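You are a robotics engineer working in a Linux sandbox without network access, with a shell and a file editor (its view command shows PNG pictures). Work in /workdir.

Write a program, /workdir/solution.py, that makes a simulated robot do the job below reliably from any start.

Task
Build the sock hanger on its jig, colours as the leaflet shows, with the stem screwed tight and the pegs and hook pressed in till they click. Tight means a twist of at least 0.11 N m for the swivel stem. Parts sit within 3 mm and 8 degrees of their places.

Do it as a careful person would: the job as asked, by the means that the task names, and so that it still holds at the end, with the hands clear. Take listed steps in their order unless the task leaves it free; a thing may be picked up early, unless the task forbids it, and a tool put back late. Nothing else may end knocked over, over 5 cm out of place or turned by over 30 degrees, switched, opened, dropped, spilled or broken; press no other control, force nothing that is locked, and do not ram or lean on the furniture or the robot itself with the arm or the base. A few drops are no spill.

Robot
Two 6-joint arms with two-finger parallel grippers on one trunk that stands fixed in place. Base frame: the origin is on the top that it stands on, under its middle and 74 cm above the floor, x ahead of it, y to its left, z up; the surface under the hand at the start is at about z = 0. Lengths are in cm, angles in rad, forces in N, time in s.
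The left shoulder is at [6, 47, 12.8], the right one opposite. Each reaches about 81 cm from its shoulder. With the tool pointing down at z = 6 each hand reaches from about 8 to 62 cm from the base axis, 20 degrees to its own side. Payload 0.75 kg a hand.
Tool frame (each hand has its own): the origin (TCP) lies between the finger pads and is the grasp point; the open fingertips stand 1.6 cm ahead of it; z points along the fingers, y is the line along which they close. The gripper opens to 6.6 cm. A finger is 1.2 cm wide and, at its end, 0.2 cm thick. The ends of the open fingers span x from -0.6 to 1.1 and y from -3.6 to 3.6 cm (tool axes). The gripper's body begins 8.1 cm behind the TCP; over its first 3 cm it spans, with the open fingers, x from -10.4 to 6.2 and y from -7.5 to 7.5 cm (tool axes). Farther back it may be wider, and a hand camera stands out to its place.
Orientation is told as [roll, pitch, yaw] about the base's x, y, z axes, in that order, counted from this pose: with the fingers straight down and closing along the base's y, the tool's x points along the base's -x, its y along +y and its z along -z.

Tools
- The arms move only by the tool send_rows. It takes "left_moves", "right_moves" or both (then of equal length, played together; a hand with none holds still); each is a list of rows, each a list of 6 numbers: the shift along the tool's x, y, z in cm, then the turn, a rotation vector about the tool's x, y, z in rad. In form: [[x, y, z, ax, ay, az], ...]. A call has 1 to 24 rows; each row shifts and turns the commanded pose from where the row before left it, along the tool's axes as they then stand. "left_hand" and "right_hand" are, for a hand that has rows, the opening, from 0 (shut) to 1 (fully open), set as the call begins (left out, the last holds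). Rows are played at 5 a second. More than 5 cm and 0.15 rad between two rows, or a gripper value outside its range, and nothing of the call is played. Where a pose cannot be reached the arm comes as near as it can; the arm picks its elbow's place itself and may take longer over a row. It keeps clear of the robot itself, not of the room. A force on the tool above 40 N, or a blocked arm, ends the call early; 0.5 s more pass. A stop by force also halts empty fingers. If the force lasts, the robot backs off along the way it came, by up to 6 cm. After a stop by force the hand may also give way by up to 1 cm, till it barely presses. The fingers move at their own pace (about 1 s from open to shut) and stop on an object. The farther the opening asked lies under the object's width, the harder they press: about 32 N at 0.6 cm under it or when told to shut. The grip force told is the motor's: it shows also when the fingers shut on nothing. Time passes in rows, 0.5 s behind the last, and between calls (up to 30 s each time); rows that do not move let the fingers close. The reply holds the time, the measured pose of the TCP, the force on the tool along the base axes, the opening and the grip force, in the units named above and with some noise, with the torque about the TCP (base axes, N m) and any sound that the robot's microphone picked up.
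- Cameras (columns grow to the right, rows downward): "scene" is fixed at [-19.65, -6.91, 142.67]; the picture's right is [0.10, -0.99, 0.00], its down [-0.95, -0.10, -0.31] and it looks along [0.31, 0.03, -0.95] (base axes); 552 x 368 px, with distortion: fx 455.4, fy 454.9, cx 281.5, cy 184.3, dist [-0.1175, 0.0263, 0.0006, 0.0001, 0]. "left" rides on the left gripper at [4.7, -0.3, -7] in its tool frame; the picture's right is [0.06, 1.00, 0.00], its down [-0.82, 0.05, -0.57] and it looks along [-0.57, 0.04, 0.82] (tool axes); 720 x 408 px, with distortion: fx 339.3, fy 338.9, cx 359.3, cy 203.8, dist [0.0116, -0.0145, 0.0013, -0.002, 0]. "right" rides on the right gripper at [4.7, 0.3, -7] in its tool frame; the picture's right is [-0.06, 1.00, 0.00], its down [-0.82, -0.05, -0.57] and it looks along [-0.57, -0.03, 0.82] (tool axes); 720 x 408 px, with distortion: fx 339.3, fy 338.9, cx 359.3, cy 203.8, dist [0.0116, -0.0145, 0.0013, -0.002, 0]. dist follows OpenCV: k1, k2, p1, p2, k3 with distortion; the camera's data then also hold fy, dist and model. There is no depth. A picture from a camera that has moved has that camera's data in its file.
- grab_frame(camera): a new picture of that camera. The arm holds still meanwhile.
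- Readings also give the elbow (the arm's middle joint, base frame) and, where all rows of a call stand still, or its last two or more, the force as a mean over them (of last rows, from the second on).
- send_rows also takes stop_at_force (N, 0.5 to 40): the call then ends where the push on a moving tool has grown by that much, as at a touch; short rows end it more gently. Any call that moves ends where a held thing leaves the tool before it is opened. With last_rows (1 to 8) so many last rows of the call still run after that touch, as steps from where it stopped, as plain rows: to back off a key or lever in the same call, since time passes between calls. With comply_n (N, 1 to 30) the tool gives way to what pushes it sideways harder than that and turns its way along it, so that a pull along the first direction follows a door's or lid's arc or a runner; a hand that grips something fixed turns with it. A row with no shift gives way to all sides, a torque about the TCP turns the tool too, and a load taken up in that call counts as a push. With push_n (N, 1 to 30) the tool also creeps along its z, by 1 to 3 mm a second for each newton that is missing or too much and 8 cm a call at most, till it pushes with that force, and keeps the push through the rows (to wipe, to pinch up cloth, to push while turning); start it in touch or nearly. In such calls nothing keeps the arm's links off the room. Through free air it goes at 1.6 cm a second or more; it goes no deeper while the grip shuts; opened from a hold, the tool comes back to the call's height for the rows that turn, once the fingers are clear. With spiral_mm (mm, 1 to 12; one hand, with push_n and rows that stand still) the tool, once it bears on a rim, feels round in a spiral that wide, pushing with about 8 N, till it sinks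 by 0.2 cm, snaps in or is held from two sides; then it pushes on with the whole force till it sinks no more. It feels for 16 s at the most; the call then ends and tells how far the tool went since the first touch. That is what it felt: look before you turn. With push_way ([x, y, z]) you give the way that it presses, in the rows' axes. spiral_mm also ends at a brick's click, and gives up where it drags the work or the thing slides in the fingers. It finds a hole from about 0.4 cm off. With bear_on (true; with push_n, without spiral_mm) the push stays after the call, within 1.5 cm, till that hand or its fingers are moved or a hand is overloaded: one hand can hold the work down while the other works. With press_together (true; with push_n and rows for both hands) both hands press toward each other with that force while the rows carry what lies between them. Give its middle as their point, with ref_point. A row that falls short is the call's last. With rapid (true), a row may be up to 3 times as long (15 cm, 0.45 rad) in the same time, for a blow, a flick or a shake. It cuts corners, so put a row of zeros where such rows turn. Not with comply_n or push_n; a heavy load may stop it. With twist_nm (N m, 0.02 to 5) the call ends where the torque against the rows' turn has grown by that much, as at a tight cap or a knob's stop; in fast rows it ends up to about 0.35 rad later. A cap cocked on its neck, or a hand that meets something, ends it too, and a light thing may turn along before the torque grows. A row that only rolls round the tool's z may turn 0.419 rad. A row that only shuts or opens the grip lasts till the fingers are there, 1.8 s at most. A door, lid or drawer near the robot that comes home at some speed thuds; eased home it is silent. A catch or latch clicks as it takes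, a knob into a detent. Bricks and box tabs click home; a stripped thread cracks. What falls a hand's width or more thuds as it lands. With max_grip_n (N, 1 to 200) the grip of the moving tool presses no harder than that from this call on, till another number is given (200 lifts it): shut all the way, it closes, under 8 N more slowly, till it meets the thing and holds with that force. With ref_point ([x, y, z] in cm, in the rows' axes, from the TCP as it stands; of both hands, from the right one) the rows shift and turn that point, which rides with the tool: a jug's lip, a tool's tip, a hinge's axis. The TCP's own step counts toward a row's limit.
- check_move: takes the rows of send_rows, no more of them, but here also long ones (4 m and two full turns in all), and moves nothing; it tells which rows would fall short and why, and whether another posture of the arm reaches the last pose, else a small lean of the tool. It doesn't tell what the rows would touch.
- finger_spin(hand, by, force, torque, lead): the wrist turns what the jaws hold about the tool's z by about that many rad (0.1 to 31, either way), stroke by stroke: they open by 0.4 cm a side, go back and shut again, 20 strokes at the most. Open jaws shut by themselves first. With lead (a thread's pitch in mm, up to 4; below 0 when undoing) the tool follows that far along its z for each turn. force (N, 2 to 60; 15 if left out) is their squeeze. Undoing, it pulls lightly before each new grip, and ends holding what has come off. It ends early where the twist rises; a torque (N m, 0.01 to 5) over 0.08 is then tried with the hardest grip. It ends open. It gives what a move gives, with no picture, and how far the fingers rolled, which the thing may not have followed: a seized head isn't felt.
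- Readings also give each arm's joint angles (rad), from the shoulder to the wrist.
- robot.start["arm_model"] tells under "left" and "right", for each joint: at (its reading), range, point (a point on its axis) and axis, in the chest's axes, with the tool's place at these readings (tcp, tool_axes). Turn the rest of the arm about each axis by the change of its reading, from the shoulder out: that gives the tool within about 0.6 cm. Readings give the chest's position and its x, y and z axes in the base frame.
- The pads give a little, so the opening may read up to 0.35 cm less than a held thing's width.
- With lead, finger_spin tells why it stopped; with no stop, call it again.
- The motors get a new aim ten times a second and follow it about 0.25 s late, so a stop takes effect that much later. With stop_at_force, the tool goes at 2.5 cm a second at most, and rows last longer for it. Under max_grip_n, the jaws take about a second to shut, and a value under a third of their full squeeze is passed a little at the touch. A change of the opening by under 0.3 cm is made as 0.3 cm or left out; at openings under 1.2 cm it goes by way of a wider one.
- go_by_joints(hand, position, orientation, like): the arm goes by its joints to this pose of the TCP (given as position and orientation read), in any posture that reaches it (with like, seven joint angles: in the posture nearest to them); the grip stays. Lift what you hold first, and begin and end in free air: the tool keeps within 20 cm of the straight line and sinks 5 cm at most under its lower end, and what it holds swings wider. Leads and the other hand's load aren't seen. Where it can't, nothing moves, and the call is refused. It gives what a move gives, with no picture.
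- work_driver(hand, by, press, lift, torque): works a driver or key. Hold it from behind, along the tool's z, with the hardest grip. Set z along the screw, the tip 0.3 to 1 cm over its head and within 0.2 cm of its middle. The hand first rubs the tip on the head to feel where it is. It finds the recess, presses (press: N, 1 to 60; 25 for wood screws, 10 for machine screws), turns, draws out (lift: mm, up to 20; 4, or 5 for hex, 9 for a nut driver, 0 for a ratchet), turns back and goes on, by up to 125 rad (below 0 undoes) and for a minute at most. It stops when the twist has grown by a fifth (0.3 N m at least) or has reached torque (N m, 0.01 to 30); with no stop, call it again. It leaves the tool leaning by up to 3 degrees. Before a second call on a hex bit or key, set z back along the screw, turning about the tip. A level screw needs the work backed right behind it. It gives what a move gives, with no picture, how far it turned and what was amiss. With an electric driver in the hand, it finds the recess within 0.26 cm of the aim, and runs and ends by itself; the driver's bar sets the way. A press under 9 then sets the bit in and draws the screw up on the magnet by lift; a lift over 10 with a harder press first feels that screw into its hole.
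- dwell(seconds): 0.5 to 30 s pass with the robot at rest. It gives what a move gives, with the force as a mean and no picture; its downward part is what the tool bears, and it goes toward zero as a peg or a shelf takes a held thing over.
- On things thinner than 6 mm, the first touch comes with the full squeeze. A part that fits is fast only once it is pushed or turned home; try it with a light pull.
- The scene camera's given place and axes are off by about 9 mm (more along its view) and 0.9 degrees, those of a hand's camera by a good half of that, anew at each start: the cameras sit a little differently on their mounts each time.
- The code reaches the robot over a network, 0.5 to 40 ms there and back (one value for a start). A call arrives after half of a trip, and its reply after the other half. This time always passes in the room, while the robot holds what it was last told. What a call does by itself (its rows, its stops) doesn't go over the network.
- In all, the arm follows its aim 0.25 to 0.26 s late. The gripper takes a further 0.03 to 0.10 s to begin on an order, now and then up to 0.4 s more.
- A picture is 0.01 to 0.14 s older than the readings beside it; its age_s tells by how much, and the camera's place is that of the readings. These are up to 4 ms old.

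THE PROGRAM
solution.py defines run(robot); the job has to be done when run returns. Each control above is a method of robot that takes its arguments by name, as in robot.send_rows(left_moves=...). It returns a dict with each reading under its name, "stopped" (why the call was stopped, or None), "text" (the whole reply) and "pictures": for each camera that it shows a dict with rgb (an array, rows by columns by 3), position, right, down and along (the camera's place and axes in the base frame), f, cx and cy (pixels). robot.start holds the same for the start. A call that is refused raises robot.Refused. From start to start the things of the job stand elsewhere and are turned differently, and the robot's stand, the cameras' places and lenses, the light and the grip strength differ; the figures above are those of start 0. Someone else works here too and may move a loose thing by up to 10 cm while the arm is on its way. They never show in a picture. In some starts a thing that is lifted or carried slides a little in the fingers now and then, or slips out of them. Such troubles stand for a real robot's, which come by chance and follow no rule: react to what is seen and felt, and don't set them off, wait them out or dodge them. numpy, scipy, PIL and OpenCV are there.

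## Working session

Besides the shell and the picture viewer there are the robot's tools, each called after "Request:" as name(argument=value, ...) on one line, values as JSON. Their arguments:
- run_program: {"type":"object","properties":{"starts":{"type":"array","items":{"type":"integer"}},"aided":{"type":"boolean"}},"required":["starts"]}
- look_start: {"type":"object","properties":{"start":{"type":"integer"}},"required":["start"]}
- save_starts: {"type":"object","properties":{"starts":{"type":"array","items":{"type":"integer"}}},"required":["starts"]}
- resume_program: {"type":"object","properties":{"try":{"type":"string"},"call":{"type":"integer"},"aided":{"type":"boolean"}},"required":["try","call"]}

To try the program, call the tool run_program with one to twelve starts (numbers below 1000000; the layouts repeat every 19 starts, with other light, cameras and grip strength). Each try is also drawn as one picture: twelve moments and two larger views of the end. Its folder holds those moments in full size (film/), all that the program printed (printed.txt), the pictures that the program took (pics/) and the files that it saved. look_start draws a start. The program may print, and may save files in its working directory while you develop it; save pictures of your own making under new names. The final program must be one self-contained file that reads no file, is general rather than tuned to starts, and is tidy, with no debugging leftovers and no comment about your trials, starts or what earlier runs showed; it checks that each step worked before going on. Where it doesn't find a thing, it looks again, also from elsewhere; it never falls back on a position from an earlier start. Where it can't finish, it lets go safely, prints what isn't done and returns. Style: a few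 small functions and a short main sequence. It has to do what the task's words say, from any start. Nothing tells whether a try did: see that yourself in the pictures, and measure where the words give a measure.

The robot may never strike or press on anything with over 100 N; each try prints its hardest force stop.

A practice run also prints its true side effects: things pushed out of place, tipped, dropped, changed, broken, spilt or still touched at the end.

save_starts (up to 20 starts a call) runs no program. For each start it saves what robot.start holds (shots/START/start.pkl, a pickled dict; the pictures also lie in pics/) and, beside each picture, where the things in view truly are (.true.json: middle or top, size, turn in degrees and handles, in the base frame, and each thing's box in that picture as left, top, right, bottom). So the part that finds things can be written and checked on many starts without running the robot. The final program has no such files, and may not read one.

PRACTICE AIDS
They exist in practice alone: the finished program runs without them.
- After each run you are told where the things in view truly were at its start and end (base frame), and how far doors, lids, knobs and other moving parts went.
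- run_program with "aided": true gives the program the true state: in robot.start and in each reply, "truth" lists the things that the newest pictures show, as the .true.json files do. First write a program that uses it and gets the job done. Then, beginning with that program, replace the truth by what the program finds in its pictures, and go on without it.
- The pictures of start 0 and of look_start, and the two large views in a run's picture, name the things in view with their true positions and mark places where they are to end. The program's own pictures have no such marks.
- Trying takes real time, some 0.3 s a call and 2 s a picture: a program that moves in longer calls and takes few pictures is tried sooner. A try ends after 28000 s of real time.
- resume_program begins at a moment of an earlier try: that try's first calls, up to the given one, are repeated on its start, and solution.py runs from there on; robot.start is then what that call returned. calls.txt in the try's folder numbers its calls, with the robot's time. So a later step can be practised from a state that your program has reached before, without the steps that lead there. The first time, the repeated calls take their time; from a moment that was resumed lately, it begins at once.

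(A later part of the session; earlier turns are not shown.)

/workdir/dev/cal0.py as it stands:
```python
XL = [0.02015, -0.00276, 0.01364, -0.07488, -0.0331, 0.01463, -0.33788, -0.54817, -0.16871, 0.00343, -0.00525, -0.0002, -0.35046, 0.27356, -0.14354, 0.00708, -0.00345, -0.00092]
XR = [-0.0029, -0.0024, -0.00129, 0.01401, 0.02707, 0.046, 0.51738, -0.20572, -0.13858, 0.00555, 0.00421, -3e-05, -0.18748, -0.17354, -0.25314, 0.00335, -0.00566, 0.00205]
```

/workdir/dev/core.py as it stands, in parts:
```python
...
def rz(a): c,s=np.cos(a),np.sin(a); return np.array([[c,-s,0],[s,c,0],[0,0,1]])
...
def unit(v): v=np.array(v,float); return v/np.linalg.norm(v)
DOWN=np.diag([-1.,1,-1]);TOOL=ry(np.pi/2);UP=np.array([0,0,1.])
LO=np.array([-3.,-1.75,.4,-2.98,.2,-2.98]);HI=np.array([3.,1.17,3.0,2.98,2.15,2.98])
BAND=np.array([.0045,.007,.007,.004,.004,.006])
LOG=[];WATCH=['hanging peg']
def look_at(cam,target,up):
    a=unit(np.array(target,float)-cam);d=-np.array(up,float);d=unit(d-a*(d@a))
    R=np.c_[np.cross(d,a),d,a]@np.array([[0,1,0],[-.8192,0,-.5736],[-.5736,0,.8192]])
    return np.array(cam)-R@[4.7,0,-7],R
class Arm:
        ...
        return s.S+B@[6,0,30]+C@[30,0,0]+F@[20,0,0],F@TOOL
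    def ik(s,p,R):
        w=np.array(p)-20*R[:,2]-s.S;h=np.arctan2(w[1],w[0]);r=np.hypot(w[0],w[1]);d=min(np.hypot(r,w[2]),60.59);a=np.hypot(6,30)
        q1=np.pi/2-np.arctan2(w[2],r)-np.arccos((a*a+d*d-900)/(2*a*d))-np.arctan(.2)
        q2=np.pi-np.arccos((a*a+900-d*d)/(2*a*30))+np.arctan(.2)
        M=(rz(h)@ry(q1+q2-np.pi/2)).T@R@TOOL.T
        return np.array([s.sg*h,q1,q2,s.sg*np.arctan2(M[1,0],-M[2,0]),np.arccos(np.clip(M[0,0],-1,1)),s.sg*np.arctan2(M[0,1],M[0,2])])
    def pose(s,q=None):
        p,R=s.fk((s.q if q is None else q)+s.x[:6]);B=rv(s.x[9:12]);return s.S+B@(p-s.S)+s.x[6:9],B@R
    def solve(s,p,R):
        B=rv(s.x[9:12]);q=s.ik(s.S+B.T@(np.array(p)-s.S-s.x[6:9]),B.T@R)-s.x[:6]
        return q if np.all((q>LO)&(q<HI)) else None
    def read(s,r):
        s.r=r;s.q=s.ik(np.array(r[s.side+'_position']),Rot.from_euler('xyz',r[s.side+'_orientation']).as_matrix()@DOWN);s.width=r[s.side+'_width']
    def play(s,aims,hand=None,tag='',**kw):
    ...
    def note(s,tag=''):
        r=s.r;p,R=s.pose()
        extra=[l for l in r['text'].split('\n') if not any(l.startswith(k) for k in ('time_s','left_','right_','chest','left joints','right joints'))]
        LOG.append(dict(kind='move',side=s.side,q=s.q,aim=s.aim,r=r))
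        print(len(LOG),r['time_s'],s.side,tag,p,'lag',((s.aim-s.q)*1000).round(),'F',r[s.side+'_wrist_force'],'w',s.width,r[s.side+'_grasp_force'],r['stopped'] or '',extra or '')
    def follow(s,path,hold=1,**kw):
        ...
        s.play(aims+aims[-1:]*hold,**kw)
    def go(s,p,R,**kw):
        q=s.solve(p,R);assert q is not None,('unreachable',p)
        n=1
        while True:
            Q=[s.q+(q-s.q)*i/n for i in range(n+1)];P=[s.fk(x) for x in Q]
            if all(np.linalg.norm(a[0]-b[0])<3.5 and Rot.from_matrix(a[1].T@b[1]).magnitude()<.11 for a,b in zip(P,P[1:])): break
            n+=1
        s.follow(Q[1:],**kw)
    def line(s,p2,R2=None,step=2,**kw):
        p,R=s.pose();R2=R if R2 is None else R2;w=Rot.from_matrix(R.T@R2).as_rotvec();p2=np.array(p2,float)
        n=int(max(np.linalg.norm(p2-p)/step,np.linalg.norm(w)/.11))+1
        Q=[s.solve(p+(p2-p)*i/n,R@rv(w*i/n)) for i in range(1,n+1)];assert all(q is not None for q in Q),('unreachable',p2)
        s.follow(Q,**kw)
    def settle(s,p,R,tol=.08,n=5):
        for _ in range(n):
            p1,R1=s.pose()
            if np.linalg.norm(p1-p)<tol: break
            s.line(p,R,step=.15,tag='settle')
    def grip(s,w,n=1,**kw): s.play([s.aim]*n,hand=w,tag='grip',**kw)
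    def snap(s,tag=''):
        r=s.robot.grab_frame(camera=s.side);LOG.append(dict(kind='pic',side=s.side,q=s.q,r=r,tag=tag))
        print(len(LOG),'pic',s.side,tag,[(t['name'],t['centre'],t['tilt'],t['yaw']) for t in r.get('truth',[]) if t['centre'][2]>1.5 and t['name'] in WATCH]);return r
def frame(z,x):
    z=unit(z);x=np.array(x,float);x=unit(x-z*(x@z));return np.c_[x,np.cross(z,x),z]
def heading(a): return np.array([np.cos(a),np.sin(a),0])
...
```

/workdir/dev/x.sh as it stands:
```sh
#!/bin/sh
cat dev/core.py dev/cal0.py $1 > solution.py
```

```bash
cd /workdir; cat dev/e5.py; cat dev/vis0.py; cat dev/calib0.py; cat dev/pics.py
```

```text
def job(robot,L,R):
    R.go([28,-30,30],DOWN);L.go([18,24,26],DOWN)
    h=heading(np.radians(-103));ax=h*.99-UP*.139;top=np.array([12.9,23.8,.8])-3.8*ax
    Rt=frame(-UP,h);head=top+.7*ax;g=np.array([.2,0,.9]);p=head-Rt@g
    eye=np.array([31-4.243,4.243,8.33])
    L.go(p+UP*14,Rt,hand=4);L.line(p+UP*4,Rt);L.settle(p+UP*4,Rt);L.snap('pre')
    L.line(p,Rt,step=.6);L.settle(p,Rt);L.snap('at');L.grip(0);L.snap('shut')
    L.line(p+UP*12)
    h=heading(np.radians(90));ax=h*.99-UP*.139;head=np.array([9,16,1.28]);top=head-.7*ax;Rt=frame(-UP,h);p=head-Rt@g
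    L.go(p+UP*12,Rt);L.line(p+UP*2,Rt);L.line(p,Rt,step=.4);L.settle(p,Rt);L.snap('down');L.grip(4);L.snap('free')
    al=np.radians(42);Rt=frame(h*np.sin(al)-UP*np.cos(al),UP);g=np.array([.2,0,1.0]);p=head-Rt@g
    L.line(p+UP*3,Rt);L.settle(p+UP*3,Rt);L.snap('pre')
    L.line(p,Rt,step=.6);L.settle(p,Rt);L.snap('at');L.grip(0);L.snap('shut')
    p1,R1=L.pose();a=R1.T@ax;t=R1.T@(top-p1);t[1]=0;print('in hand',a,t)
    L.line(p+UP*16);L.snap('lifted')
    R.go(*look_at(np.array([16,-8,22.]),eye+[0,0,-1],UP))
    f=unit([20,-43,0]);Ri=frame(-UP,-f)@frame(a,[1,0,0]).T
    def at(z): return eye+UP*(1.4+z)-Ri@t
    L.go(at(10),Ri);L.line(at(7.2),Ri);L.settle(at(7.2),Ri);L.snap('hover');R.snap('hover')
    L.line(at(2),Ri,step=.5);L.snap('in');R.snap('in')
    L.grip(4);R.snap('released');L.line(at(6),Ri);R.snap('up')
    L.go(eye+UP*6,DOWN@rz(.6),hand=.8);L.settle(eye+UP*5.5-DOWN@rz(.6)@[.2,0,0],DOWN@rz(.6));R.snap('above')
    p0,R0=L.pose();lag=L.aim-L.q
    for k in range(1,16):
        L.play([L.solve(p0-UP*(1+.4*k),R0)+lag]*2,tag='press')
        if k%4==0: R.snap('press')
        if L.r['stopped'] or L.r['left_wrist_force'][2]>30: break
    L.play([L.solve(p0,R0)+lag,L.solve(p0+UP*3,R0)+lag]);R.snap('end')
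from kin import *
from scipy.optimize import least_squares
from scipy import ndimage as ndi
def cam_of(pic):
    R=np.c_[pic['right'],pic['down'],pic['along']];u,_,v=np.linalg.svd(R);return np.array(pic['position'],float),u@v
def project(pic,c,R,P):
    X=(P-c)@R;x=X[...,0]/X[...,2];y=X[...,1]/X[...,2];k1,k2,p1,p2,k3=pic['dist'];r=x*x+y*y;g=1+r*(k1+r*(k2+r*k3))
    return np.stack([pic['f']*(x*g+2*p1*x*y+p2*(r+2*x*x))+pic['cx'],pic['fy']*(y*g+p1*(r+2*y*y)+2*p2*x*y)+pic['cy']],-1)
def blue(rgb):
    f=rgb.astype(np.float32);return (f[...,2]-f[...,0])/(f.sum(-1)+30)+ (f[...,2]-f[...,1])/(f.sum(-1)+30)
def samp(im,uv): return ndi.map_coordinates(im,[uv[...,1],uv[...,0]],order=1,mode='nearest')
G0=dict(Ro=11.5,Ri=6.0,wo=.37,wi=.335,ws=.445,eo=1.4,ei=.975,hub=1.8,z0=7.6,z1=8.33,ze=8.33)
def eyes(g):
    a=np.arange(8)*np.pi/4;b=a[1::2]
    return np.r_[g['Ri']*np.c_[np.cos(b),np.sin(b)],g['Ro']*np.c_[np.cos(a),np.sin(a)]]
def ring_sdf(xy,g):
    r=np.hypot(xy[...,0],xy[...,1]);de=np.linalg.norm(xy[...,None,:]-eyes(g),axis=-1).min(-1)
    d=np.minimum.reduce([abs(r-g['Ro'])-g['wo'],abs(r-g['Ri'])-g['wi'],np.maximum(abs(xy).min(-1)-g['ws'],r-g['Ro']),de-g['eo'],r-g['hub']])
    return np.maximum(d,g['ei']-de)
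def ring_outline(g,keep=None):
    P=[];N=[];K=[]
    def circ(c,r,s,n,k):
        a=np.arange(n)*2*np.pi/n;u=np.c_[np.cos(a),np.sin(a)];P.append(c+r*u);N.append(s*u);K.append([k]*n)
    for R,w,n,k in((g['Ro'],g['wo'],200,0),(g['Ri'],g['wi'],100,1)):
        circ(0,R+w,1,n,k);circ(0,R-w,-1,n,k)
    for e in eyes(g): circ(e,g['eo'],1,28,2);circ(e,g['ei'],-1,24,3)
    t=np.linspace(-11,11,60)
    for s in(-1,1):
        P.append(np.c_[t,0*t+s*g['ws']]);N.append(np.c_[0*t,0*t+s]);P.append(P[-1][:,::-1]);N.append(N[-1][:,::-1]);K.append([4]*120)
    P=np.vstack(P);N=np.vstack(N);K=np.concatenate(K)
    if keep is None: keep=(ring_sdf(P+.3*N,g)>.2)&(ring_sdf(P-.1*N,g)<0)
    return P[keep],N[keep],K[keep],keep
def ring_sil(g,c,keep=None):
    P,N,K,keep=ring_outline(g,keep)
    facing=((c[:2]-P)*N).sum(1)>0
    z=np.where(facing,g['z0'],np.where((K==2)|(K==3),g['ze'],g['z1']))
    P3=np.c_[P,z];T=np.c_[-N[:,1],N[:,0],0*z];N3=np.c_[N,0*z]
    Q=P3+.25*N3;vis=np.ones(len(P),bool)
    for zz in (g['z0'],8,g['z1']):
        vis&=ring_sdf((Q+(c-Q)*((zz-z)/(c[2]-z))[:,None])[:,:2],g)>.05
    return P3,T,N3,vis,keep,K
def search(F,uv,n,rng):
    s=np.arange(-rng-2,rng+2.01,.5)
    prof=samp(F,uv[:,None]+s[None,:,None]*n[:,None])
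    gr=prof[:,:-8]-prof[:,8:]; s2=s[4:-4]
    k=np.argmax(gr*(1-.3*abs(s2)/rng),1);i=np.arange(len(k))
    w=prof[i[:,None],k[:,None]+np.arange(9)];hi=w[:,0];lo=w[:,-1]
    frac=np.clip((w-lo[:,None])/np.maximum(hi-lo,1e-3)[:,None],0,1)
    off=s2[k]-2+.5*(frac[:,1:]+frac[:,:-1]).sum(1)/2
    H,W=F.shape;e=uv+off[:,None]*n
    good=(hi-lo>.5)&(e[:,0]>3)&(e[:,0]<W-4)&(e[:,1]>3)&(e[:,1]<H-4)
    return e,good
def normals(pic,c,R,P,T,N):
    uv=project(pic,c,R,P);t=project(pic,c,R,P+.01*T)-uv;n=np.c_[t[:,1],-t[:,0]];n/=np.linalg.norm(n,axis=1)[:,None]
    n*=np.sign(((project(pic,c,R,P+.01*N)-uv)*n).sum(1))[:,None]
    return uv,n
def blueness(rgb):
    b=cv2.GaussianBlur(blue(rgb),(0,0),.7);base=np.median(b);top=np.percentile(b,98)
    return np.clip((b-base-.15*(top-base))/(.6*(top-base)),0,1)
def ring_coarse(pic,F,c,R,g=G0):
    st=.25;a=np.arange(-22,22,st);P=np.stack([*np.meshgrid(a,a,indexing='ij'),np.full((len(a),)*2,8.)],-1)
    uv=project(pic,c,R,P).astype(np.float32);im=cv2.remap(F,uv[...,0],uv[...,1],cv2.INTER_LINEAR)*(((P-c)@R)[...,2]>3)
    b=np.arange(-14,14,st);xy=np.stack(np.meshgrid(b,b,indexing='ij'),-1);best=None
    for sc in(.94,1,1.06):
      for th in (-.07,0,.07):
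        T=np.exp(-np.maximum(ring_sdf(xy@rz(th)[:2,:2]/sc,g),0)**2/.2).astype(np.float32);T-=T.mean()
        m=cv2.matchTemplate(im.astype(np.float32),T,cv2.TM_CCORR);k=np.unravel_index(m.argmax(),m.shape)
        if best is None or m.max()>best[0]: best=(m.max(),np.array([a[k[0]]+14,a[k[1]]+14,0]),sc,th)
    _,d,sc,th=best
    c2=rz(-th)@(c-d-[0,0,8])/sc+[0,0,8]
    return c2,rz(-th)@R
def ring_fit(pic,c,R,g=G0):
    F=blueness(pic['rgb']);c,R=ring_coarse(pic,F,c,R,g)
    for rng in(10,8,6,4,3,2,2):
        P,T,N,vis,keep,K=ring_sil(g,c);vis&=((P-c)@R)[:,2]>3
        uv,n=normals(pic,c,R,P,T,N);e,good=search(F,uv,n,rng);m=good&vis
        def f(x): return ((project(pic,c+x[:3],Rot.from_rotvec(x[3:]).as_matrix()@R,P[m])-e[m])*n[m]).sum(1)
        r=least_squares(f,np.zeros(6),loss='cauchy',f_scale=rng/4,x_scale=[1,1,1,.05,.05,.05]);c=c+r.x[:3];R=Rot.from_rotvec(r.x[3:]).as_matrix()@R
    return c,R,dict(m=m,e=e,n=n,keep=keep,res=r.fun,K=K)
import sys; sys.path.insert(0,'dev')
from errfit import *
def model(side,q,x):
    p,R=fk(side,q+x[:6]+x[6:12]*torques(side,q))
    B=Rot.from_rotvec(x[15:18]).as_matrix();s=shoulder(side)
    return s+B@(p-s)+x[12:15],B@R
def q_of(side,p,R): return ik(side,p,R)
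def calib(s,side):
    D=[d for d in data if d['s']==s and d['side']==side]
    mc=np.mean([d['Rt'].T@(d['c0']-d['p']) for d in D],0);mR=Rot.from_matrix([d['Rt'].T@d['R0'] for d in D]).mean().as_matrix()
    def cam(q,x):
        p,R=model(side,q,x);return p+R@(mc+x[18:21]),R@Rot.from_rotvec(x[21:24]).as_matrix()@mR
    pr=np.r_[[.05]*6,[.003]*6,[.3]*3,[.005]*3,[.6]*3,[.01]*3]
    Q=[ik(side,d['c0']-d['R0']@mR.T@mc,d['R0']@mR.T) for d in D]
    def f(x):
        o=[]
        for d,q in zip(D,Q):
            c,R=cam(q,x);o+=[*((c+R[:,2]*20-d['c']-d['ring']-d['R'][:,2]*20)/.03),*(Rot.from_matrix(R@d['R'].T).as_rotvec()/.002)]
        return np.r_[o,x/pr]
    r=least_squares(f,np.zeros(24),x_scale=pr);x=r.x
    return dict(x=x,mc=mc,mR=mR,cam=cam,res=r.fun[:-24].reshape(-1,6).std(0),sd=np.sqrt(np.diag(np.linalg.inv(r.jac.T@r.jac))))
if __name__=='__main__':
  for s in (0,2,5):
    for side in SG:
        c=calib(s,side);x=c['x'];print(s,side,c['mc'],'res',c['res'],'\n  off',np.degrees(x[:6]),'sag',np.degrees(x[6:12]),'base',x[12:15],np.degrees(x[15:18]),'cam',x[18:21],np.degrees(x[21:]))
  print(c['sd'])
import sys,pickle,cv2,numpy as np
log=pickle.load(open(sys.argv[1]+'/log.pkl','rb'));sc=float(sys.argv[2]);cols=int(sys.argv[3]);sel=set(map(int,sys.argv[4:]))
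ims=[]
for i,e in enumerate(log):
    if e['kind']=='pic' and (not sel or i+1 in sel):
        im=cv2.resize(e['r']['pictures'][e['side']]['rgb'][:,:,::-1],None,fx=sc,fy=sc,interpolation=cv2.INTER_AREA);cv2.putText(im,f"{i+1} {e['side'][0]} {e['tag']}",(4,16),0,.55,(0,255,255),1);ims.append(im)
while len(ims)%cols: ims.append(ims[0]*0)
cv2.imwrite('tmp/a.png',np.vstack([np.hstack(ims[k:k+cols]) for k in range(0,len(ims),cols)]))
```

View /workdir/start0/pics/000_scene.png

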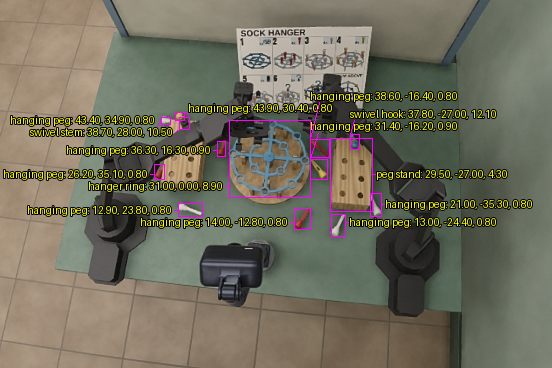

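```bash
cd /workdir; python3 - <<'E'
import pickle,json
s=pickle.load(open('shots/0/start.pkl','rb'))
print([k for k in s])
for j in s['arm_model']['left']['joints'] if 'joints' in s['arm_model']['left'] else s['arm_model']['left']: print(j)
t=json.load(open('shots/0/pics/000_scene.true.json'))
for e in (t if isinstance(t,list) else t['things']): print(e)
E
tail -30 runs/010_start0/out.txt | cut -c1-200
```

```text
['stopped', 'text', 'time_s', 'left_position', 'left_orientation', 'left_wrist_force', 'left_ft_torque', 'left_width', 'left_grasp_force', 'left_joint angles', 'left_elbow', 'right_position', 'right_orientation', 'right_wrist_force', 'right_ft_torque', 'right_width', 'right_grasp_force', 'right_joint angles', 'right_elbow', 'chest position', 'chest axes', 'pictures', 'arm_model']
at
range
point
axis
slides
tcp
tool_axes
{'name': 'hanging peg', 'centre': [43.4, 34.9, 0.8], 'size': [2.4, 2.4, 7.6], 'yaw': -92.0, 'tilt': 82, 'foot_top_z': [-0.9, 2.6], 'box': [161, 117, 170, 124]}
{'name': 'hanging peg', 'centre': [13.0, -24.4, 0.8], 'size': [2.4, 2.4, 7.6], 'yaw': -22.0, 'tilt': 82, 'foot_top_z': [-0.9, 2.6], 'box': [331, 214, 345, 236]}
{'name': 'hanging peg', 'centre': [12.9, 23.8, 0.8], 'size': [2.4, 2.4, 7.6], 'yaw': -103.0, 'tilt': 82, 'foot_top_z': [-0.9, 2.6], 'box': [178, 203, 202, 216]}
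{'name': 'hanging peg', 'centre': [21.0, -35.3, 0.8], 'size': [2.4, 2.4, 7.6], 'yaw': 23.0, 'tilt': 82, 'foot_top_z': [-0.9, 2.6], 'box': [370, 193, 381, 216]}
{'name': 'hanging peg', 'centre': [31.4, -16.2, 0.9], 'size': [2.4, 2.4, 7.6], 'yaw': -49.0, 'tilt': 84, 'foot_top_z': [-0.9, 2.7], 'box': [310, 159, 327, 179]}
{'name': 'hanging peg', 'centre': [39.8, 18.0, 0.8], 'size': [2.4, 2.4, 7.6], 'yaw': 131.0, 'tilt': 82, 'foot_top_z': [-0.9, 2.6]}
{'name': 'hanging peg', 'centre': [42.5, -25.7, 0.8], 'size': [2.4, 2.4, 7.6], 'yaw': 87.0, 'tilt': 82, 'foot_top_z': [-0.9, 2.6]}
{'name': 'hanging peg', 'centre': [43.9, 30.4, 0.8], 'size': [2.4, 2.4, 7.6], 'yaw': -122.0, 'tilt': 82, 'foot_top_z': [-0.9, 2.6], 'box': [175, 112, 184, 120]}
{'name': 'hanging peg', 'centre': [26.2, 35.1, 0.8], 'size': [2.4, 2.4, 7.6], 'yaw': -19.0, 'tilt': 82, 'foot_top_z': [-0.9, 2.6], 'box': [154, 164, 164, 179]}
{'name': 'hanging peg', 'centre': [38.6, -16.4, 0.8], 'size': [2.4, 2.4, 7.6], 'yaw': -126.0, 'tilt': 82, 'foot_top_z': [-0.9, 2.6], 'box': [310, 139, 329, 157]}
{'name': 'hanging peg', 'centre': [36.3, 16.3, 0.9], 'size': [2.4, 2.4, 7.6], 'yaw': -56.0, 'tilt': 82, 'foot_top_z': [-1.0, 2.7], 'box': [217, 141, 225, 156]}
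{'name': 'hanging peg', 'centre': [14.0, -12.8, 0.8], 'size': [2.4, 2.4, 7.6], 'yaw': -29.0, 'tilt': 82, 'foot_top_z': [-0.9, 2.6], 'box': [294, 208, 310, 229]}
{'name': 'swivel stem', 'centre': [38.7, 28.0, 10.5], 'size': [2.6, 2.6, 6.2], 'yaw': -88.0, 'tilt': 0, 'foot_top_z': [7.4, 13.6], 'box': [179, 117, 189, 129]}
{'name': 'swivel hook', 'centre': [37.8, -27.0, 12.1], 'size': [5.2, 2.2, 9.4], 'yaw': -90.0, 'tilt': 0, 'foot_top_z': [7.4, 16.8], 'box': [350, 134, 359, 149]}
{'name': 'hanger ring', 'centre': [31.0, 0.0, 8.9], 'size': [25.9, 25.9, 2.6], 'yaw': -90.0, 'tilt': 0, 'foot_top_z': [7.6, 10.2], 'box': [229, 120, 310, 197]}
{'name': 'peg stand', 'centre': [29.5, -27.0, 4.3], 'size': [11.6, 22.0, 8.5], 'yaw': -90.0, 'tilt': 0, 'foot_top_z': [0.0, 8.5], 'box': [330, 138, 372, 211]}
11 pic left shut []
12 19.3 left  [13.51 27.39 14.21] lag [ -5.   8. -21.   2.   6.  -7.] F [-0.2, 0.3, -3.1] w 2.23 32.0  
13 pic left lifted [('hanging peg', [12.8, 24.1, 13.1], 82, -123.0)]
14 24.3 right  [14.22  3.78 18.62] lag [0. 0. 0. 0. 0. 0.] F [-1.0, 1.7, 2.8] w 6.61 0.0 stopped in row 23 (right hand): the force on the tool passed its limit at 45 N (the readings are from after the
15 31.0 left  [ 8.99 15.77 13.51] lag [  1.   5. -26.   3.   5. -11.] F [-1.1, 3.6, -1.9] w 2.23 32.2  ['stops so far: 1, the hardest at 45 N']
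16 pic left carried [('hanging peg', [9.0, 19.5, 12.4], 83, 66.0)]
17 32.7 left  [ 8.82 15.57  4.35] lag [ -3.   3.  -3.   4.  -1. -12.] F [0.7, -0.3, 2.3] w 2.23 32.2  ['stops so far: 1, the hardest at 45 N']
18 pic left 2cm [('hanging peg', [8.9, 19.3, 3.2], 82, 67.0)]
19 pic right 2cm [('hanging peg', [8.9, 19.3, 3.2], 82, 67.0)]
20 34.9 left  [ 9.26 15.77  3.06] lag [-8.  2. -7.  5. 10. -8.] F [0.4, -1.3, 1.7] w 2.23 32.4  ['stops so far: 1, the hardest at 45 N']
21 pic left 1 [('hanging peg', [9.3, 19.5, 1.9], 82, 71.0)]
22 pic right 1 [('hanging peg', [9.3, 19.5, 1.9], 82, 71.0)]
23 36.1 left  [ 8.89 15.76  2.78] lag [ -4.   2.  -7.  15.  11. -10.] F [1.7, -1.5, 1.6] w 2.23 31.6  ['stops so far: 1, the hardest at 45 N']
24 pic left 0.6 [('hanging peg', [8.9, 19.5, 1.7], 82, 69.0)]
25 pic right 0.6 [('hanging peg', [8.9, 19.5, 1.7], 82, 69.0)]
26 37.3 left  [ 8.96 15.78  2.45] lag [ -9.   1.  -7.   6.  13. -12.] F [0.3, 0.1, 1.9] w 2.23 32.0  ['stops so far: 1, the hardest at 45 N']
27 pic left 0.3 [('hanging peg', [9.0, 19.5, 1.3], 82, 66.0)]
28 pic right 0.3 [('hanging peg', [9.0, 19.5, 1.3], 82, 66.0)]
29 38.3 left  [ 9.11 15.87  2.32] lag [ 1.  1. -6. -1.  7.  5.] F [0.5, -1.0, 1.1] w 2.23 31.9  ['stops so far: 1, the hardest at 45 N']
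30 pic left 0.1 [('hanging peg', [9.1, 19.6, 1.2], 83, 67.0)]
31 pic right 0.1 [('hanging peg', [9.1, 19.6, 1.2], 83, 67.0)]
32 39.5 left  [ 9.04 15.86  2.08] lag [ 5. -0. -3.  1. -0.  7.] F [0.9, -0.1, 1.2] w 2.23 32.2  ['stops so far: 1, the hardest at 45 N']
33 pic left -0.1 [('hanging peg', [9.1, 19.6, 1.0], 83, 67.0)]
34 pic right -0.1 [('hanging peg', [9.1, 19.6, 1.0], 83, 67.0)]
35 40.7 left  [ 8.96 15.85  1.99] lag [ -1.   4.  -4.  12.  -3. -15.] F [1.8, -0.6, 8.5] w 2.23 31.9  ['stops so far: 1, the hardest at 45 N']
36 pic left -0.3 [('hanging peg', [9.0, 19.6, 0.9], 82, 71.0)]
37 pic right -0.3 [('hanging peg', [9.0, 19.6, 0.9], 82, 71.0)]
38 42.1 left  [ 8.96 15.81  1.96] lag [-10.  19.  -8.  14.  -5. -23.] F [0.3, 4.4, 16.1] w 2.23 32.1  ['stops so far: 1, the hardest at 45 N']
39 pic left -0.6 [('hanging peg', [9.0, 19.6, 0.9], 83, 61.0)]
40 pic right -0.6 [('hanging peg', [9.0, 19.6, 0.9], 83, 61.0)]
```

```bash
cd /workdir; python3 - <<'E'
import pickle,json
s=pickle.load(open('shots/0/start.pkl','rb'))
print(s['arm_model']['left']['range'])
import re
c=open('dev/core.py').read()
c=c.replace("LO=np.array([-3.,-1.75,.4,-2.98,.2,-2.98])","LO=np.array([-3.,-1.75,.4,-2.98,-1.75,-2.98])")
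c=c.replace("    def ik(s,p,R):","    def ik(s,p,R,flip=False):")
c=c.replace("        return np.array([s.sg*h,q1,q2,s.sg*np.arctan2(M[1,0],-M[2,0]),np.arccos(np.clip(M[0,0],-1,1)),s.sg*np.arctan2(M[0,1],M[0,2])])",
"        f=-1 if flip else 1\n        return np.array([s.sg*h,q1,q2,s.sg*np.arctan2(f*M[1,0],-f*M[2,0]),f*np.arccos(np.clip(M[0,0],-1,1)),s.sg*np.arctan2(f*M[0,1],f*M[0,2])])")
c=c.replace("    def solve(s,p,R):","    def solve(s,p,R,flip=None):\n        flip=s.q[4]<0 if flip is None else flip")
c=c.replace("B.T@R)-s.x[:6]","B.T@R,flip)-s.x[:6]")
c=c.replace("as_matrix()@DOWN);s.width","as_matrix()@DOWN,r[s.side+'_joint angles'][5]<0);s.width")
c=c.replace("    def go(s,p,R,**kw):\n        q=s.solve(p,R)","    def go(s,p,R,flip=False,**kw):\n        q=s.solve(p,R,flip)")
c=c.replace("BAND=np.array([.0045,.007,.007,.004,.004,.006])","BAND=np.array([.0035,.006,.006,.003,.003,.004])")
c=c.replace("'lag',((s.aim-s.q)*1000).round(),","'q',s.q[3:],'lag',((s.aim-s.q)*1000).round(),")
open('dev/core.py','w').write(c)
E
cat > dev/e7.py <<'E'
def job(robot,L,R):
    R.go([28,-30,30],DOWN);L.go([18,24,26],DOWN)
    h=heading(np.radians(-103));ax=h*.99-UP*.139;top=np.array([12.9,23.8,.8])-3.8*ax
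    al=np.radians(10);Rt=frame(h*np.sin(al)-UP*np.cos(al),h);head=top+.7*ax;g=np.array([.2,0,.9]);p=head-Rt@g
    eye=np.array([31-4.243,4.243,8.33])
    L.go(p+UP*14,Rt,hand=4);L.line(p+UP*4,Rt);L.settle(p+UP*4,Rt);L.snap('pre')
    L.line(p,Rt,step=.6);L.settle(p,Rt);L.snap('at');L.grip(0);L.snap('shut')
    p1,R1=L.pose();a=R1.T@ax;t=R1.T@(top-p1);t[1]=0;print('in hand',a,t)
    L.line(p+UP*20);L.snap('lifted')
    R.go(*look_at(np.array([16,-8,24.]),eye+[0,0,1],UP))
    f=unit([20.7,-42.8,0]);Ri=frame(-UP,-f)@frame(a,[1,0,0]).T
    def at(z): return eye+UP*(7.6+z)-Ri@t
    L.go(at(8),Ri,flip=True,tag='cross');L.line(at(1.2),Ri);L.settle(at(1.2),Ri);L.snap('hover');R.snap('hover')
    L.line(at(-2.2),Ri,step=.5);L.snap('in');R.snap('in')
    L.grip(3.4);R.snap('released');L.line(at(3),Ri);R.snap('up')
    L.line(at(10),Ri)
    L.go(eye+UP*12,DOWN@rz(.6),hand=.8,tag='cross');L.line(eye+UP*6);L.settle(eye+UP*5.5-DOWN@rz(.6)@[.2,0,0],DOWN@rz(.6));R.snap('above')
    p0,R0=L.pose();lag=L.aim-L.q
    for k in range(1,16):
        L.play([L.solve(p0-UP*(1+.4*k),R0)+lag]*2,tag='press')
        if k%2==0: R.snap('press')
        if L.r['stopped'] or L.r['left_wrist_force'][2]>30: break
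    L.play([L.solve(p0-UP*3,R0)+lag,L.solve(p0,R0)+lag,L.solve(p0+UP*3,R0)+lag]);R.snap('end')
E
dev/x.sh dev/e7.py
```

```text
[[-3.05433, 3.05433], [-1.81514, 1.22173], [0.0, 0.0], [0.03491, 3.10669], [-3.05433, 3.05433], [-1.8326, 2.19911], [-3.05433, 3.05433]]
```

Request:
run_program(starts=[0], aided=true)

```text
start 0: the program ran to its end; ended at 73 s after 64 calls; force stops 0; side effects: none; picture: runs/011_start0/film.png
truly, at the start (base frame, cm): hanging peg middle [43.4, 34.9, 0.8], turned -92.0 degrees; hanging peg middle [13.0, -24.4, 0.8], turned -22.0 degrees; hanging peg middle [12.9, 23.8, 0.8], turned -103.0 degrees; hanging peg middle [21.0, -35.3, 0.8], turned 23.0 degrees; hanging peg middle [31.4, -16.2, 0.9], turned -49.0 degrees; hanging peg middle [39.8, 18.0, 0.8], turned 131.0 degrees; hanging peg middle [42.5, -25.7, 0.8], turned 87.0 degrees; hanging peg middle [43.9, 30.4, 0.8], turned -122.0 degrees; hanging peg middle [26.2, 35.1, 0.8], turned -19.0 degrees; hanging peg middle [38.6, -16.4, 0.8], turned -126.0 degrees; hanging peg middle [36.3, 16.3, 0.9], turned -56.0 degrees; hanging peg middle [14.0, -12.8, 0.8], turned -29.0 degrees; swivel stem middle [38.7, 28.0, 10.5], turned -88.0 degrees; swivel hook middle [37.8, -27.0, 12.1], turned -90.0 degrees; hanger ring middle [31.0, 0.0, 8.9], turned -90.0 degrees; peg stand middle [29.5, -27.0, 4.3], turned -90.0 degrees
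truly, at the end (base frame, cm): hanging peg middle [43.4, 34.9, 0.8], turned -92.0 degrees; hanging peg middle [26.8, 4.2, 6.0], turned 124.0 degrees; hanging peg middle [21.0, -35.3, 0.8], turned 23.0 degrees; hanging peg middle [31.4, -16.2, 0.9], turned -49.0 degrees; hanging peg middle [39.8, 18.0, 0.8], turned 131.0 degrees; hanging peg middle [43.9, 30.4, 0.8], turned -122.0 degrees; hanging peg middle [38.6, -16.4, 0.8], turned -126.0 degrees; hanging peg middle [36.3, 16.3, 0.9], turned -56.0 degrees; hanging peg middle [14.0, -12.8, 0.8], turned -29.0 degrees; swivel stem middle [38.7, 28.0, 10.5], turned -88.0 degrees; swivel hook middle [37.8, -27.0, 12.1], turned -90.0 degrees; hanger ring middle [31.0, -0.1, 8.9], turned -90.0 degrees; peg stand middle [30.4, 27.7, 4.3], turned -88.0 degrees; peg stand middle [29.5, -27.0, 4.3], turned -90.0 degrees; leaflet middle [62.3, -8.0, 13.3], turned -83.0 degrees
```

```bash
cd /workdir; cut -c1-230 runs/011_start0/out.txt | grep -v settle; python3 dev/pics.py runs/011_start0 .5 4
```

```text
1 1.8 right  [ 28.   -30.    29.97] q [-0.02  1.77  0.64] lag [-3. -4.  3. -4.  1. -3.] F [2.2, 2.5, 3.1] w 6.61 0.1  
2 3.9 left  [18.06 23.95 26.07] q [0.08 1.7  1.04] lag [-1. -2.  5.  1.  4. -2.] F [0.8, -2.6, 2.3] w 6.61 0.0  
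3 7.2 left  [13.68 27.22 16.17] q [0.2  1.3  2.36] lag [2. 6. 2. 2. 5. 3.] F [1.4, -0.2, 1.8] w 4.0 0.0  
4 9.2 left  [13.48 26.98  5.91] q [0.24 0.89 2.29] lag [-3.  8.  4.  0.  9. -4.] F [1.4, 0.0, 3.1] w 4.0 0.0  
10 pic left pre []
11 16.6 left  [13.87 27.01  2.18] q [0.27 0.69 2.24] lag [-1. 11.  5.  3.  4. -1.] F [0.3, -0.5, 1.7] w 4.0 0.1  
15 pic left at []
16 20.7 left grip [13.67 27.11  2.11] q [0.28 0.69 2.24] lag [ 1.  3. -6.  2.  9.  5.] F [1.2, -0.8, -0.4] w 2.23 32.4  
17 pic left shut []
in hand [ 0.95 -0.    0.31] [-0.5  0.   0.7]
18 23.5 left  [13.52 27.51 21.93] q [0.2  1.51 2.38] lag [ -4.  10. -21.  -2.   9.   1.] F [-0.6, 0.1, -3.1] w 2.23 32.0  
19 pic left lifted [('hanging peg', [12.8, 24.1, 20.6], 82, -107.0)]
20 32.8 right  [20.38 -3.39 18.66] q [-2.2   0.88 -0.67] lag [ 7. 12. -1. -1. -6. -0.] F [0.0, 1.0, 2.5] w 6.61 0.0  
21 39.3 left cross [26.57  4.77 23.39] q [-0.03 -0.11  0.09] lag [  2.   9.  -2. -38.  -1.  33.] F [1.2, 0.4, 1.4] w 2.23 32.4  
22 40.8 left  [26.25  4.87 17.13] q [-0.   -0.36  0.05] lag [ 2. 14.  2. -4. -6. 10.] F [0.0, -0.5, 2.2] w 2.23 31.7  
24 pic left hover [('hanging peg', [26.8, 4.4, 13.1], 1, 115.0)]
25 pic right hover [('hanging peg', [26.8, 4.4, 13.1], 1, 115.0)]
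26 44.4 left  [26.42  4.97 13.48] q [ 0.04 -0.5   0.01] lag [ 3. 13.  2. -2. -6.  1.] F [0.4, -1.5, 1.4] w 2.23 32.0  
27 pic left in [('hanging peg', [26.9, 4.4, 9.8], 0, 115.0)]
28 pic right in [('hanging peg', [26.9, 4.4, 9.8], 0, 115.0)]
29 45.4 left grip [26.48  4.99 13.5 ] q [ 0.05 -0.52  0.01] lag [  2.  10.  -1. -12.   7.   6.] F [0.0, -1.3, 2.3] w 3.42 0.1  
30 pic right released [('hanging peg', [26.7, 4.3, 6.0], 0, 124.0)]
31 46.7 left  [26.33  5.06 17.98] q [ 0.   -0.29  0.05] lag [  1. -10. -17.  -4.   7.   7.] F [-0.9, 0.3, -2.2] w 3.42 0.1  
32 pic right up [('hanging peg', [26.7, 4.3, 6.0], 0, 124.0)]
33 48.3 left  [26.27  5.09 25.84] q [-0.03 -0.03  0.09] lag [  -7.   -3.  -20. -199.    3.  200.] F [0.0, 0.6, -3.1] w 3.42 0.1  
34 51.6 left cross [30.33  6.06 20.91] q [-0.11  1.68  0.69] lag [ -4.  14. -22.   2.   8.   2.] F [-4.2, 6.3, -3.6] w 0.84 0.1  
35 53.2 left  [26.81  3.97 14.57] q [-0.12  1.49  0.82] lag [-3. 12.  2.  3.  1. -4.] F [0.4, -1.1, 1.8] w 0.84 0.1  
41 pic right above [('hanging peg', [26.7, 4.3, 6.0], 0, 124.0)]
42 60.2 left press [26.98  3.94 12.82] q [0.08 1.43 0.49] lag [ 1. -1.  2.  3.  1.  0.] F [2.0, -3.6, 0.7] w 0.84 0.0  
43 61.1 left press [27.02  3.84 12.68] q [0.08 1.42 0.49] lag [ 0.  1.  7.  4. -0.  0.] F [1.9, -3.1, 1.6] w 0.84 0.1  
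44 pic right press [('hanging peg', [26.7, 4.3, 6.0], 0, 124.0)]
45 62.1 left press [26.99  3.9  12.4 ] q [0.08 1.41 0.49] lag [ 0.  4.  6.  4. -2. -1.] F [1.2, -1.1, 1.4] w 0.84 0.1  
46 63.0 left press [27.02  3.84 12.16] q [0.08 1.39 0.49] lag [ 0.  8.  6.  4. -0. -0.] F [1.3, -0.2, 1.0] w 0.84 0.1  
47 pic right press [('hanging peg', [26.7, 4.3, 6.0], 0, 124.0)]
48 64.0 left press [26.98  3.85 11.7 ] q [0.08 1.38 0.49] lag [-0.  7.  5.  4. -1. -1.] F [-0.7, -0.7, 1.5] w 0.84 0.0  
49 64.9 left press [27.02  3.82 11.33] q [0.08 1.37 0.49] lag [0. 7. 6. 4. 1. 1.] F [1.9, -0.4, 6.9] w 0.84 0.3  
50 pic right press [('hanging peg', [26.7, 4.3, 6.0], 0, 124.0)]
51 65.9 left press [27.02  3.81 11.33] q [0.08 1.37 0.49] lag [ 1. 11. 13.  2. -9.  1.] F [0.8, -1.3, 10.6] w 0.87 0.9  
52 66.8 left press [27.03  3.77 11.33] q [0.08 1.36 0.49] lag [  0.  18.  16.   3. -12.   1.] F [0.4, 0.1, 13.1] w 0.87 1.1  
53 pic right press [('hanging peg', [26.8, 4.2, 6.0], 0, 124.0)]
54 67.8 left press [27.03  3.68 11.34] q [0.08 1.35 0.49] lag [  0.  24.  20.   2. -14.  -1.] F [-0.7, 1.1, 16.7] w 0.87 0.9  
55 68.7 left press [27.05  3.62 11.36] q [0.08 1.34 0.49] lag [ -0.  31.  23.   2. -18.   0.] F [-1.1, 2.9, 16.9] w 0.87 1.6  
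56 pic right press [('hanging peg', [26.8, 4.1, 6.0], 0, 124.0)]
57 69.7 left press [27.03  3.62 11.35] q [0.08 1.33 0.49] lag [ -1.  38.  24.   3. -21.   0.] F [-1.4, 3.7, 24.4] w 0.9 1.1  
58 70.6 left press [27.02  3.61 11.35] q [0.08 1.33 0.49] lag [ -0.  44.  29.   2. -28.  -1.] F [-3.0, 5.1, 26.8] w 0.9 1.5  
59 pic right press [('hanging peg', [26.8, 4.1, 6.0], 0, 124.0)]
60 71.8 left press [27.01  3.61 11.35] q [0.08 1.32 0.49] lag [ -1.  51.  31.   2. -33.  -0.] F [-3.7, 8.2, 33.4] w 0.93 2.7  
61 72.9 left  [26.9   4.01 16.11] q [0.08 1.56 0.49] lag [ -0. -19.  -7.   3.   4.  -0.] F [-1.0, 0.8, -1.9] w 0.84 0.2  
62 pic right end [('hanging peg', [26.8, 4.2, 6.0], 0, 124.0)]
```

View /workdir/tmp/a.png

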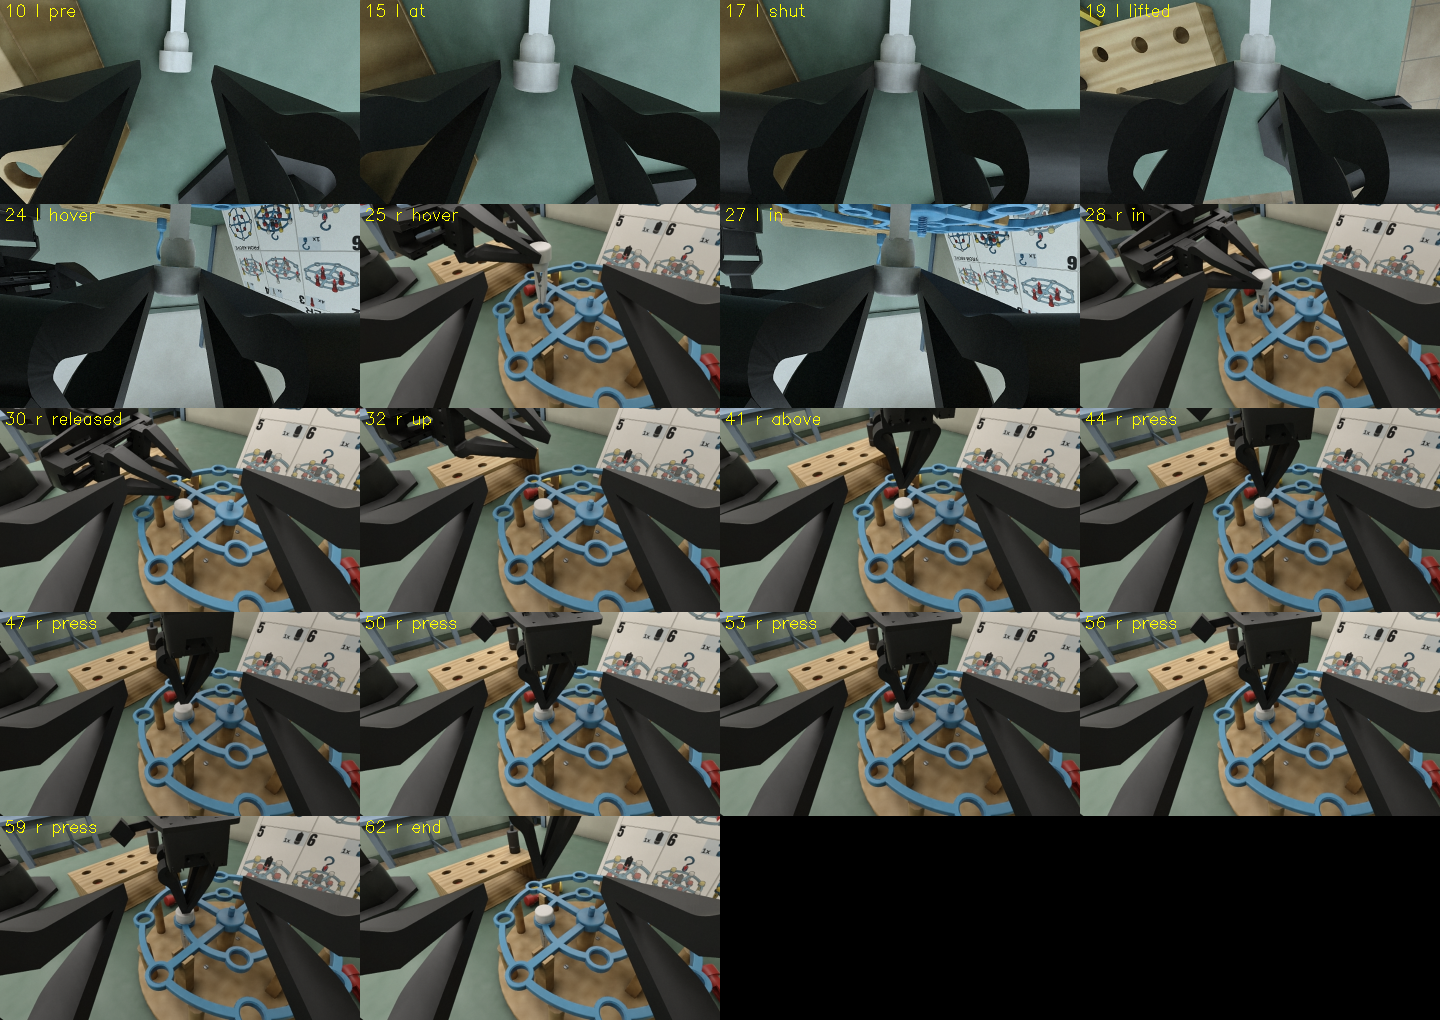

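```bash
cd /workdir; python3 - <<'E'
import pickle
log=pickle.load(open('runs/011_start0/log.pkl','rb'))
base=set(log[0]['r'].keys())
for i,e in enumerate(log):
    r=e['r'];k=set(r)-base
    if k or 'lick' in r['text'] or 'ound' in r['text']: print(i+1,k,[l for l in r['text'].split('\n') if 'lick' in l or 'ound' in l])
print(log[55-1]['r']['text'])
print(log[-1]['r']['truth'])
E
tail -12 runs/011_start0/calls.txt | cut -c1-200; cat runs/011_start0/printed.txt | head
```

```text
2 {"left joints allow a turn about the tool's z of"} []
3 {"left joints allow a turn about the tool's z of"} []
4 {"left joints allow a turn about the tool's z of"} []
5 {"left joints allow a turn about the tool's z of"} []
6 {"left joints allow a turn about the tool's z of"} []
7 {"left joints allow a turn about the tool's z of"} []
8 {"left joints allow a turn about the tool's z of"} []
9 {"left joints allow a turn about the tool's z of"} []
10 {'taken'} []
11 {"left joints allow a turn about the tool's z of"} []
12 {"left joints allow a turn about the tool's z of"} []
13 {"left joints allow a turn about the tool's z of"} []
14 {"left joints allow a turn about the tool's z of"} []
15 {'taken'} []
16 {'left_mean force', 'right_mean force', "left joints allow a turn about the tool's z of"} []
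17 {'taken'} []
18 {"left joints allow a turn about the tool's z of"} []
19 {'taken'} []
21 {"left joints allow a turn about the tool's z of"} []
22 {"left joints allow a turn about the tool's z of"} []
23 {"left joints allow a turn about the tool's z of"} []
24 {'taken'} []
25 {'taken'} []
26 {"left joints allow a turn about the tool's z of"} []
27 {'taken'} []
28 {'taken'} []
29 {'left_mean force', 'right_mean force', "left joints allow a turn about the tool's z of"} []
30 {'taken'} []
31 {"left joints allow a turn about the tool's z of"} []
32 {'taken'} []
33 {"left joints allow a turn about the tool's z of"} []
34 {"left joints allow a turn about the tool's z of"} []
35 {"left joints allow a turn about the tool's z of"} []
36 {"left joints allow a turn about the tool's z of"} []
37 {"left joints allow a turn about the tool's z of"} []
38 {"left joints allow a turn about the tool's z of"} []
39 {"left joints allow a turn about the tool's z of"} []
40 {"left joints allow a turn about the tool's z of"} []
41 {'taken'} []
42 {"left joints allow a turn about the tool's z of"} []
43 {"left joints allow a turn about the tool's z of"} []
44 {'taken'} []
45 {"left joints allow a turn about the tool's z of"} []
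46 {"left joints allow a turn about the tool's z of"} []
47 {'taken'} []
48 {"left joints allow a turn about the tool's z of"} []
49 {"left joints allow a turn about the tool's z of"} []
50 {'taken'} []
51 {"left joints allow a turn about the tool's z of"} []
52 {"left joints allow a turn about the tool's z of"} []
53 {'taken'} []
54 {"left joints allow a turn about the tool's z of"} []
55 {"left joints allow a turn about the tool's z of"} []
56 {'taken'} []
57 {"left joints allow a turn about the tool's z of"} []
58 {"left joints allow a turn about the tool's z of"} []
59 {'taken'} []
60 {"left joints allow a turn about the tool's z of"} []
61 {"left joints allow a turn about the tool's z of"} []
62 {'taken'} []
time_s: 68.7
left_position: [26.82, 4.19, 11.88]
left_orientation: [-0.085, 0.014, -0.578]
left_wrist_force: [-1.1, 2.9, 16.9]
left_ft_torque: [0.36, 0.11, -0.01]
left_width: 0.87
left_grasp_force: 1.6
left_joint angles: [1.084, 0.417, 0.0, 1.356, 0.084, 1.34, 0.489]
left_elbow: [14.21, 31.41, 37.79]
right_position: [19.08, -2.88, 17.7]
right_orientation: [0.478, 1.41, -1.78]
right_wrist_force: [-0.3, -0.6, -0.1]
right_ft_torque: [-0.01, 0.04, -0.03]
right_width: 6.61
right_grasp_force: 0.1
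right_joint angles: [1.555, 0.075, 0.0, 2.306, -2.21, 0.883, -0.668]
right_elbow: [6.09, -38.8, 42.29]
left joints allow a turn about the tool's z of: [3.491, -2.443]
chest position: [-0.0, -0.0, 12.79]
chest axes: [[1.0, 0.0, 0.0002], [0.0, 1.0, 0.0], [-0.0002, 0.0, 1.0]]
[{'name': 'hanging peg', 'centre': [43.4, 34.9, 0.8], 'size': [2.4, 2.4, 7.6], 'yaw': -92.0, 'tilt': 82, 'foot_top_z': [-0.9, 2.6]}, {'name': 'hanging peg', 'centre': [13.0, -24.4, 0.8], 'size': [2.4, 2.4, 7.6], 'yaw': -22.0, 'tilt': 82, 'foot_top_z': [-0.9, 2.6]}, {'name': 'hanging peg', 'centre': [26.8, 4.2, 6.0], 'size': [2.4, 2.4, 7.6], 'yaw': 124.0, 'tilt': 0, 'foot_top_z': [2.2, 9.8]}, {'name': 'hanging peg', 'centre': [21.0, -35.3, 0.8], 'size': [2.4, 2.4, 7.6], 'yaw': 23.0, 'tilt': 82, 'foot_top_z': [-0.9, 2.6]}, {'name': 'hanging peg', 'centre': [31.4, -16.2, 0.9], 'size': [2.4, 2.4, 7.6], 'yaw': -49.0, 'tilt': 84, 'foot_top_z': [-0.9, 2.7]}, {'name': 'hanging peg', 'centre': [39.8, 18.0, 0.8], 'size': [2.4, 2.4, 7.6], 'yaw': 131.0, 'tilt': 82, 'foot_top_z': [-0.9, 2.6]}, {'name': 'hanging peg', 'centre': [43.9, 30.4, 0.8], 'size': [2.4, 2.4, 7.6], 'yaw': -122.0, 'tilt': 82, 'foot_top_z': [-0.9, 2.6]}, {'name': 'hanging peg', 'centre': [26.2, 35.1, 0.8], 'size': [2.4, 2.4, 7.6], 'yaw': -19.0, 'tilt': 82, 'foot_top_z': [-0.9, 2.6]}, {'name': 'hanging peg', 'centre': [38.6, -16.4, 0.8], 'size': [2.4, 2.4, 7.6], 'yaw': -126.0, 'tilt': 82, 'foot_top_z': [-0.9, 2.6]}, {'name': 'hanging peg', 'centre': [36.3, 16.3, 0.9], 'size': [2.4, 2.4, 7.6], 'yaw': -56.0, 'tilt': 82, 'foot_top_z': [-1.0, 2.7]}, {'name': 'hanging peg', 'centre': [14.0, -12.8, 0.8], 'size': [2.4, 2.4, 7.6], 'yaw': -29.0, 'tilt': 82, 'foot_top_z': [-0.9, 2.6]}, {'name': 'swivel stem', 'centre': [38.7, 28.0, 10.5], 'size': [2.6, 2.6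, 6.2], 'yaw': -88.0, 'tilt': 0, 'foot_top_z': [7.4, 13.6]}, {'name': 'swivel hook', 'centre': [37.8, -27.0, 12.1], 'size': [5.2, 2.2, 9.4], 'yaw': -90.0, 'tilt': 0, 'foot_top_z': [7.4, 16.8]}, {'name': 'hanger ring', 'centre': [31.0, -0.1, 8.9], 'size': [25.9, 25.9, 2.6], 'yaw': -90.0, 'tilt': 0, 'foot_top_z': [7.6, 10.2]}, {'name': 'peg stand', 'centre': [30.4, 27.7, 4.3], 'size': [11.6, 22.0, 8.5], 'yaw': -88.0, 'tilt': 0, 'foot_top_z': [0.0, 8.5]}, {'name': 'peg stand', 'centre': [29.5, -27.0, 4.3], 'size': [11.6, 22.0, 8.5], 'yaw': -90.0, 'tilt': 0, 'foot_top_z': [0.0, 8.5]}]
53 65.9 s send_rows
54 66.8 s send_rows
55 66.8 s grab_frame
56 67.8 s send_rows
57 68.7 s send_rows
58 68.7 s grab_frame
59 69.7 s send_rows
60 70.6 s send_rows
61 70.6 s grab_frame
62 71.8 s send_rows
63 72.9 s send_rows
64 72.9 s grab_frame
```

```bash
cd /workdir; sed -n 28,45p runs/011_start0/calls.txt | tr '\n' ';'; cat > dev/e8.py <<'E'
def job(robot,L,R):
    global WATCH;WATCH=['hanging peg','hanger ring']
    eye=np.array([31-4.243,4.243,8.4]);Rt=DOWN@rz(.6);p=eye+UP*1.95-Rt@[.2,0,0]
    L.line(p+UP*4,Rt,hand=3.6);L.line(p,Rt,step=.5);L.settle(p,Rt,n=2);R.snap('at');L.grip(0);R.snap('shut')
    for k in range(1,5):
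        L.line(p+UP*.3*k,Rt,step=.3,tag='pull');R.snap('pull')
    L.line(p,Rt,step=.3);L.grip(3.6);L.line(p+UP*4,Rt);R.snap('end')
E
dev/x.sh dev/e8.py
```

```text
28 44.4 s send_rows;29 44.4 s grab_frame;30 44.4 s grab_frame;31 45.4 s send_rows;32 45.4 s grab_frame;33 46.7 s send_rows;34 46.8 s grab_frame;35 48.3 s send_rows;36 51.6 s send_rows;37 53.2 s send_rows;38 55.1 s send_rows;39 56.2 s send_rows;40 57.4 s send_rows;41 58.3 s send_rows;42 59.2 s send_rows;43 59.2 s grab_frame;44 60.2 s send_rows;45 61.1 s send_rows;
```

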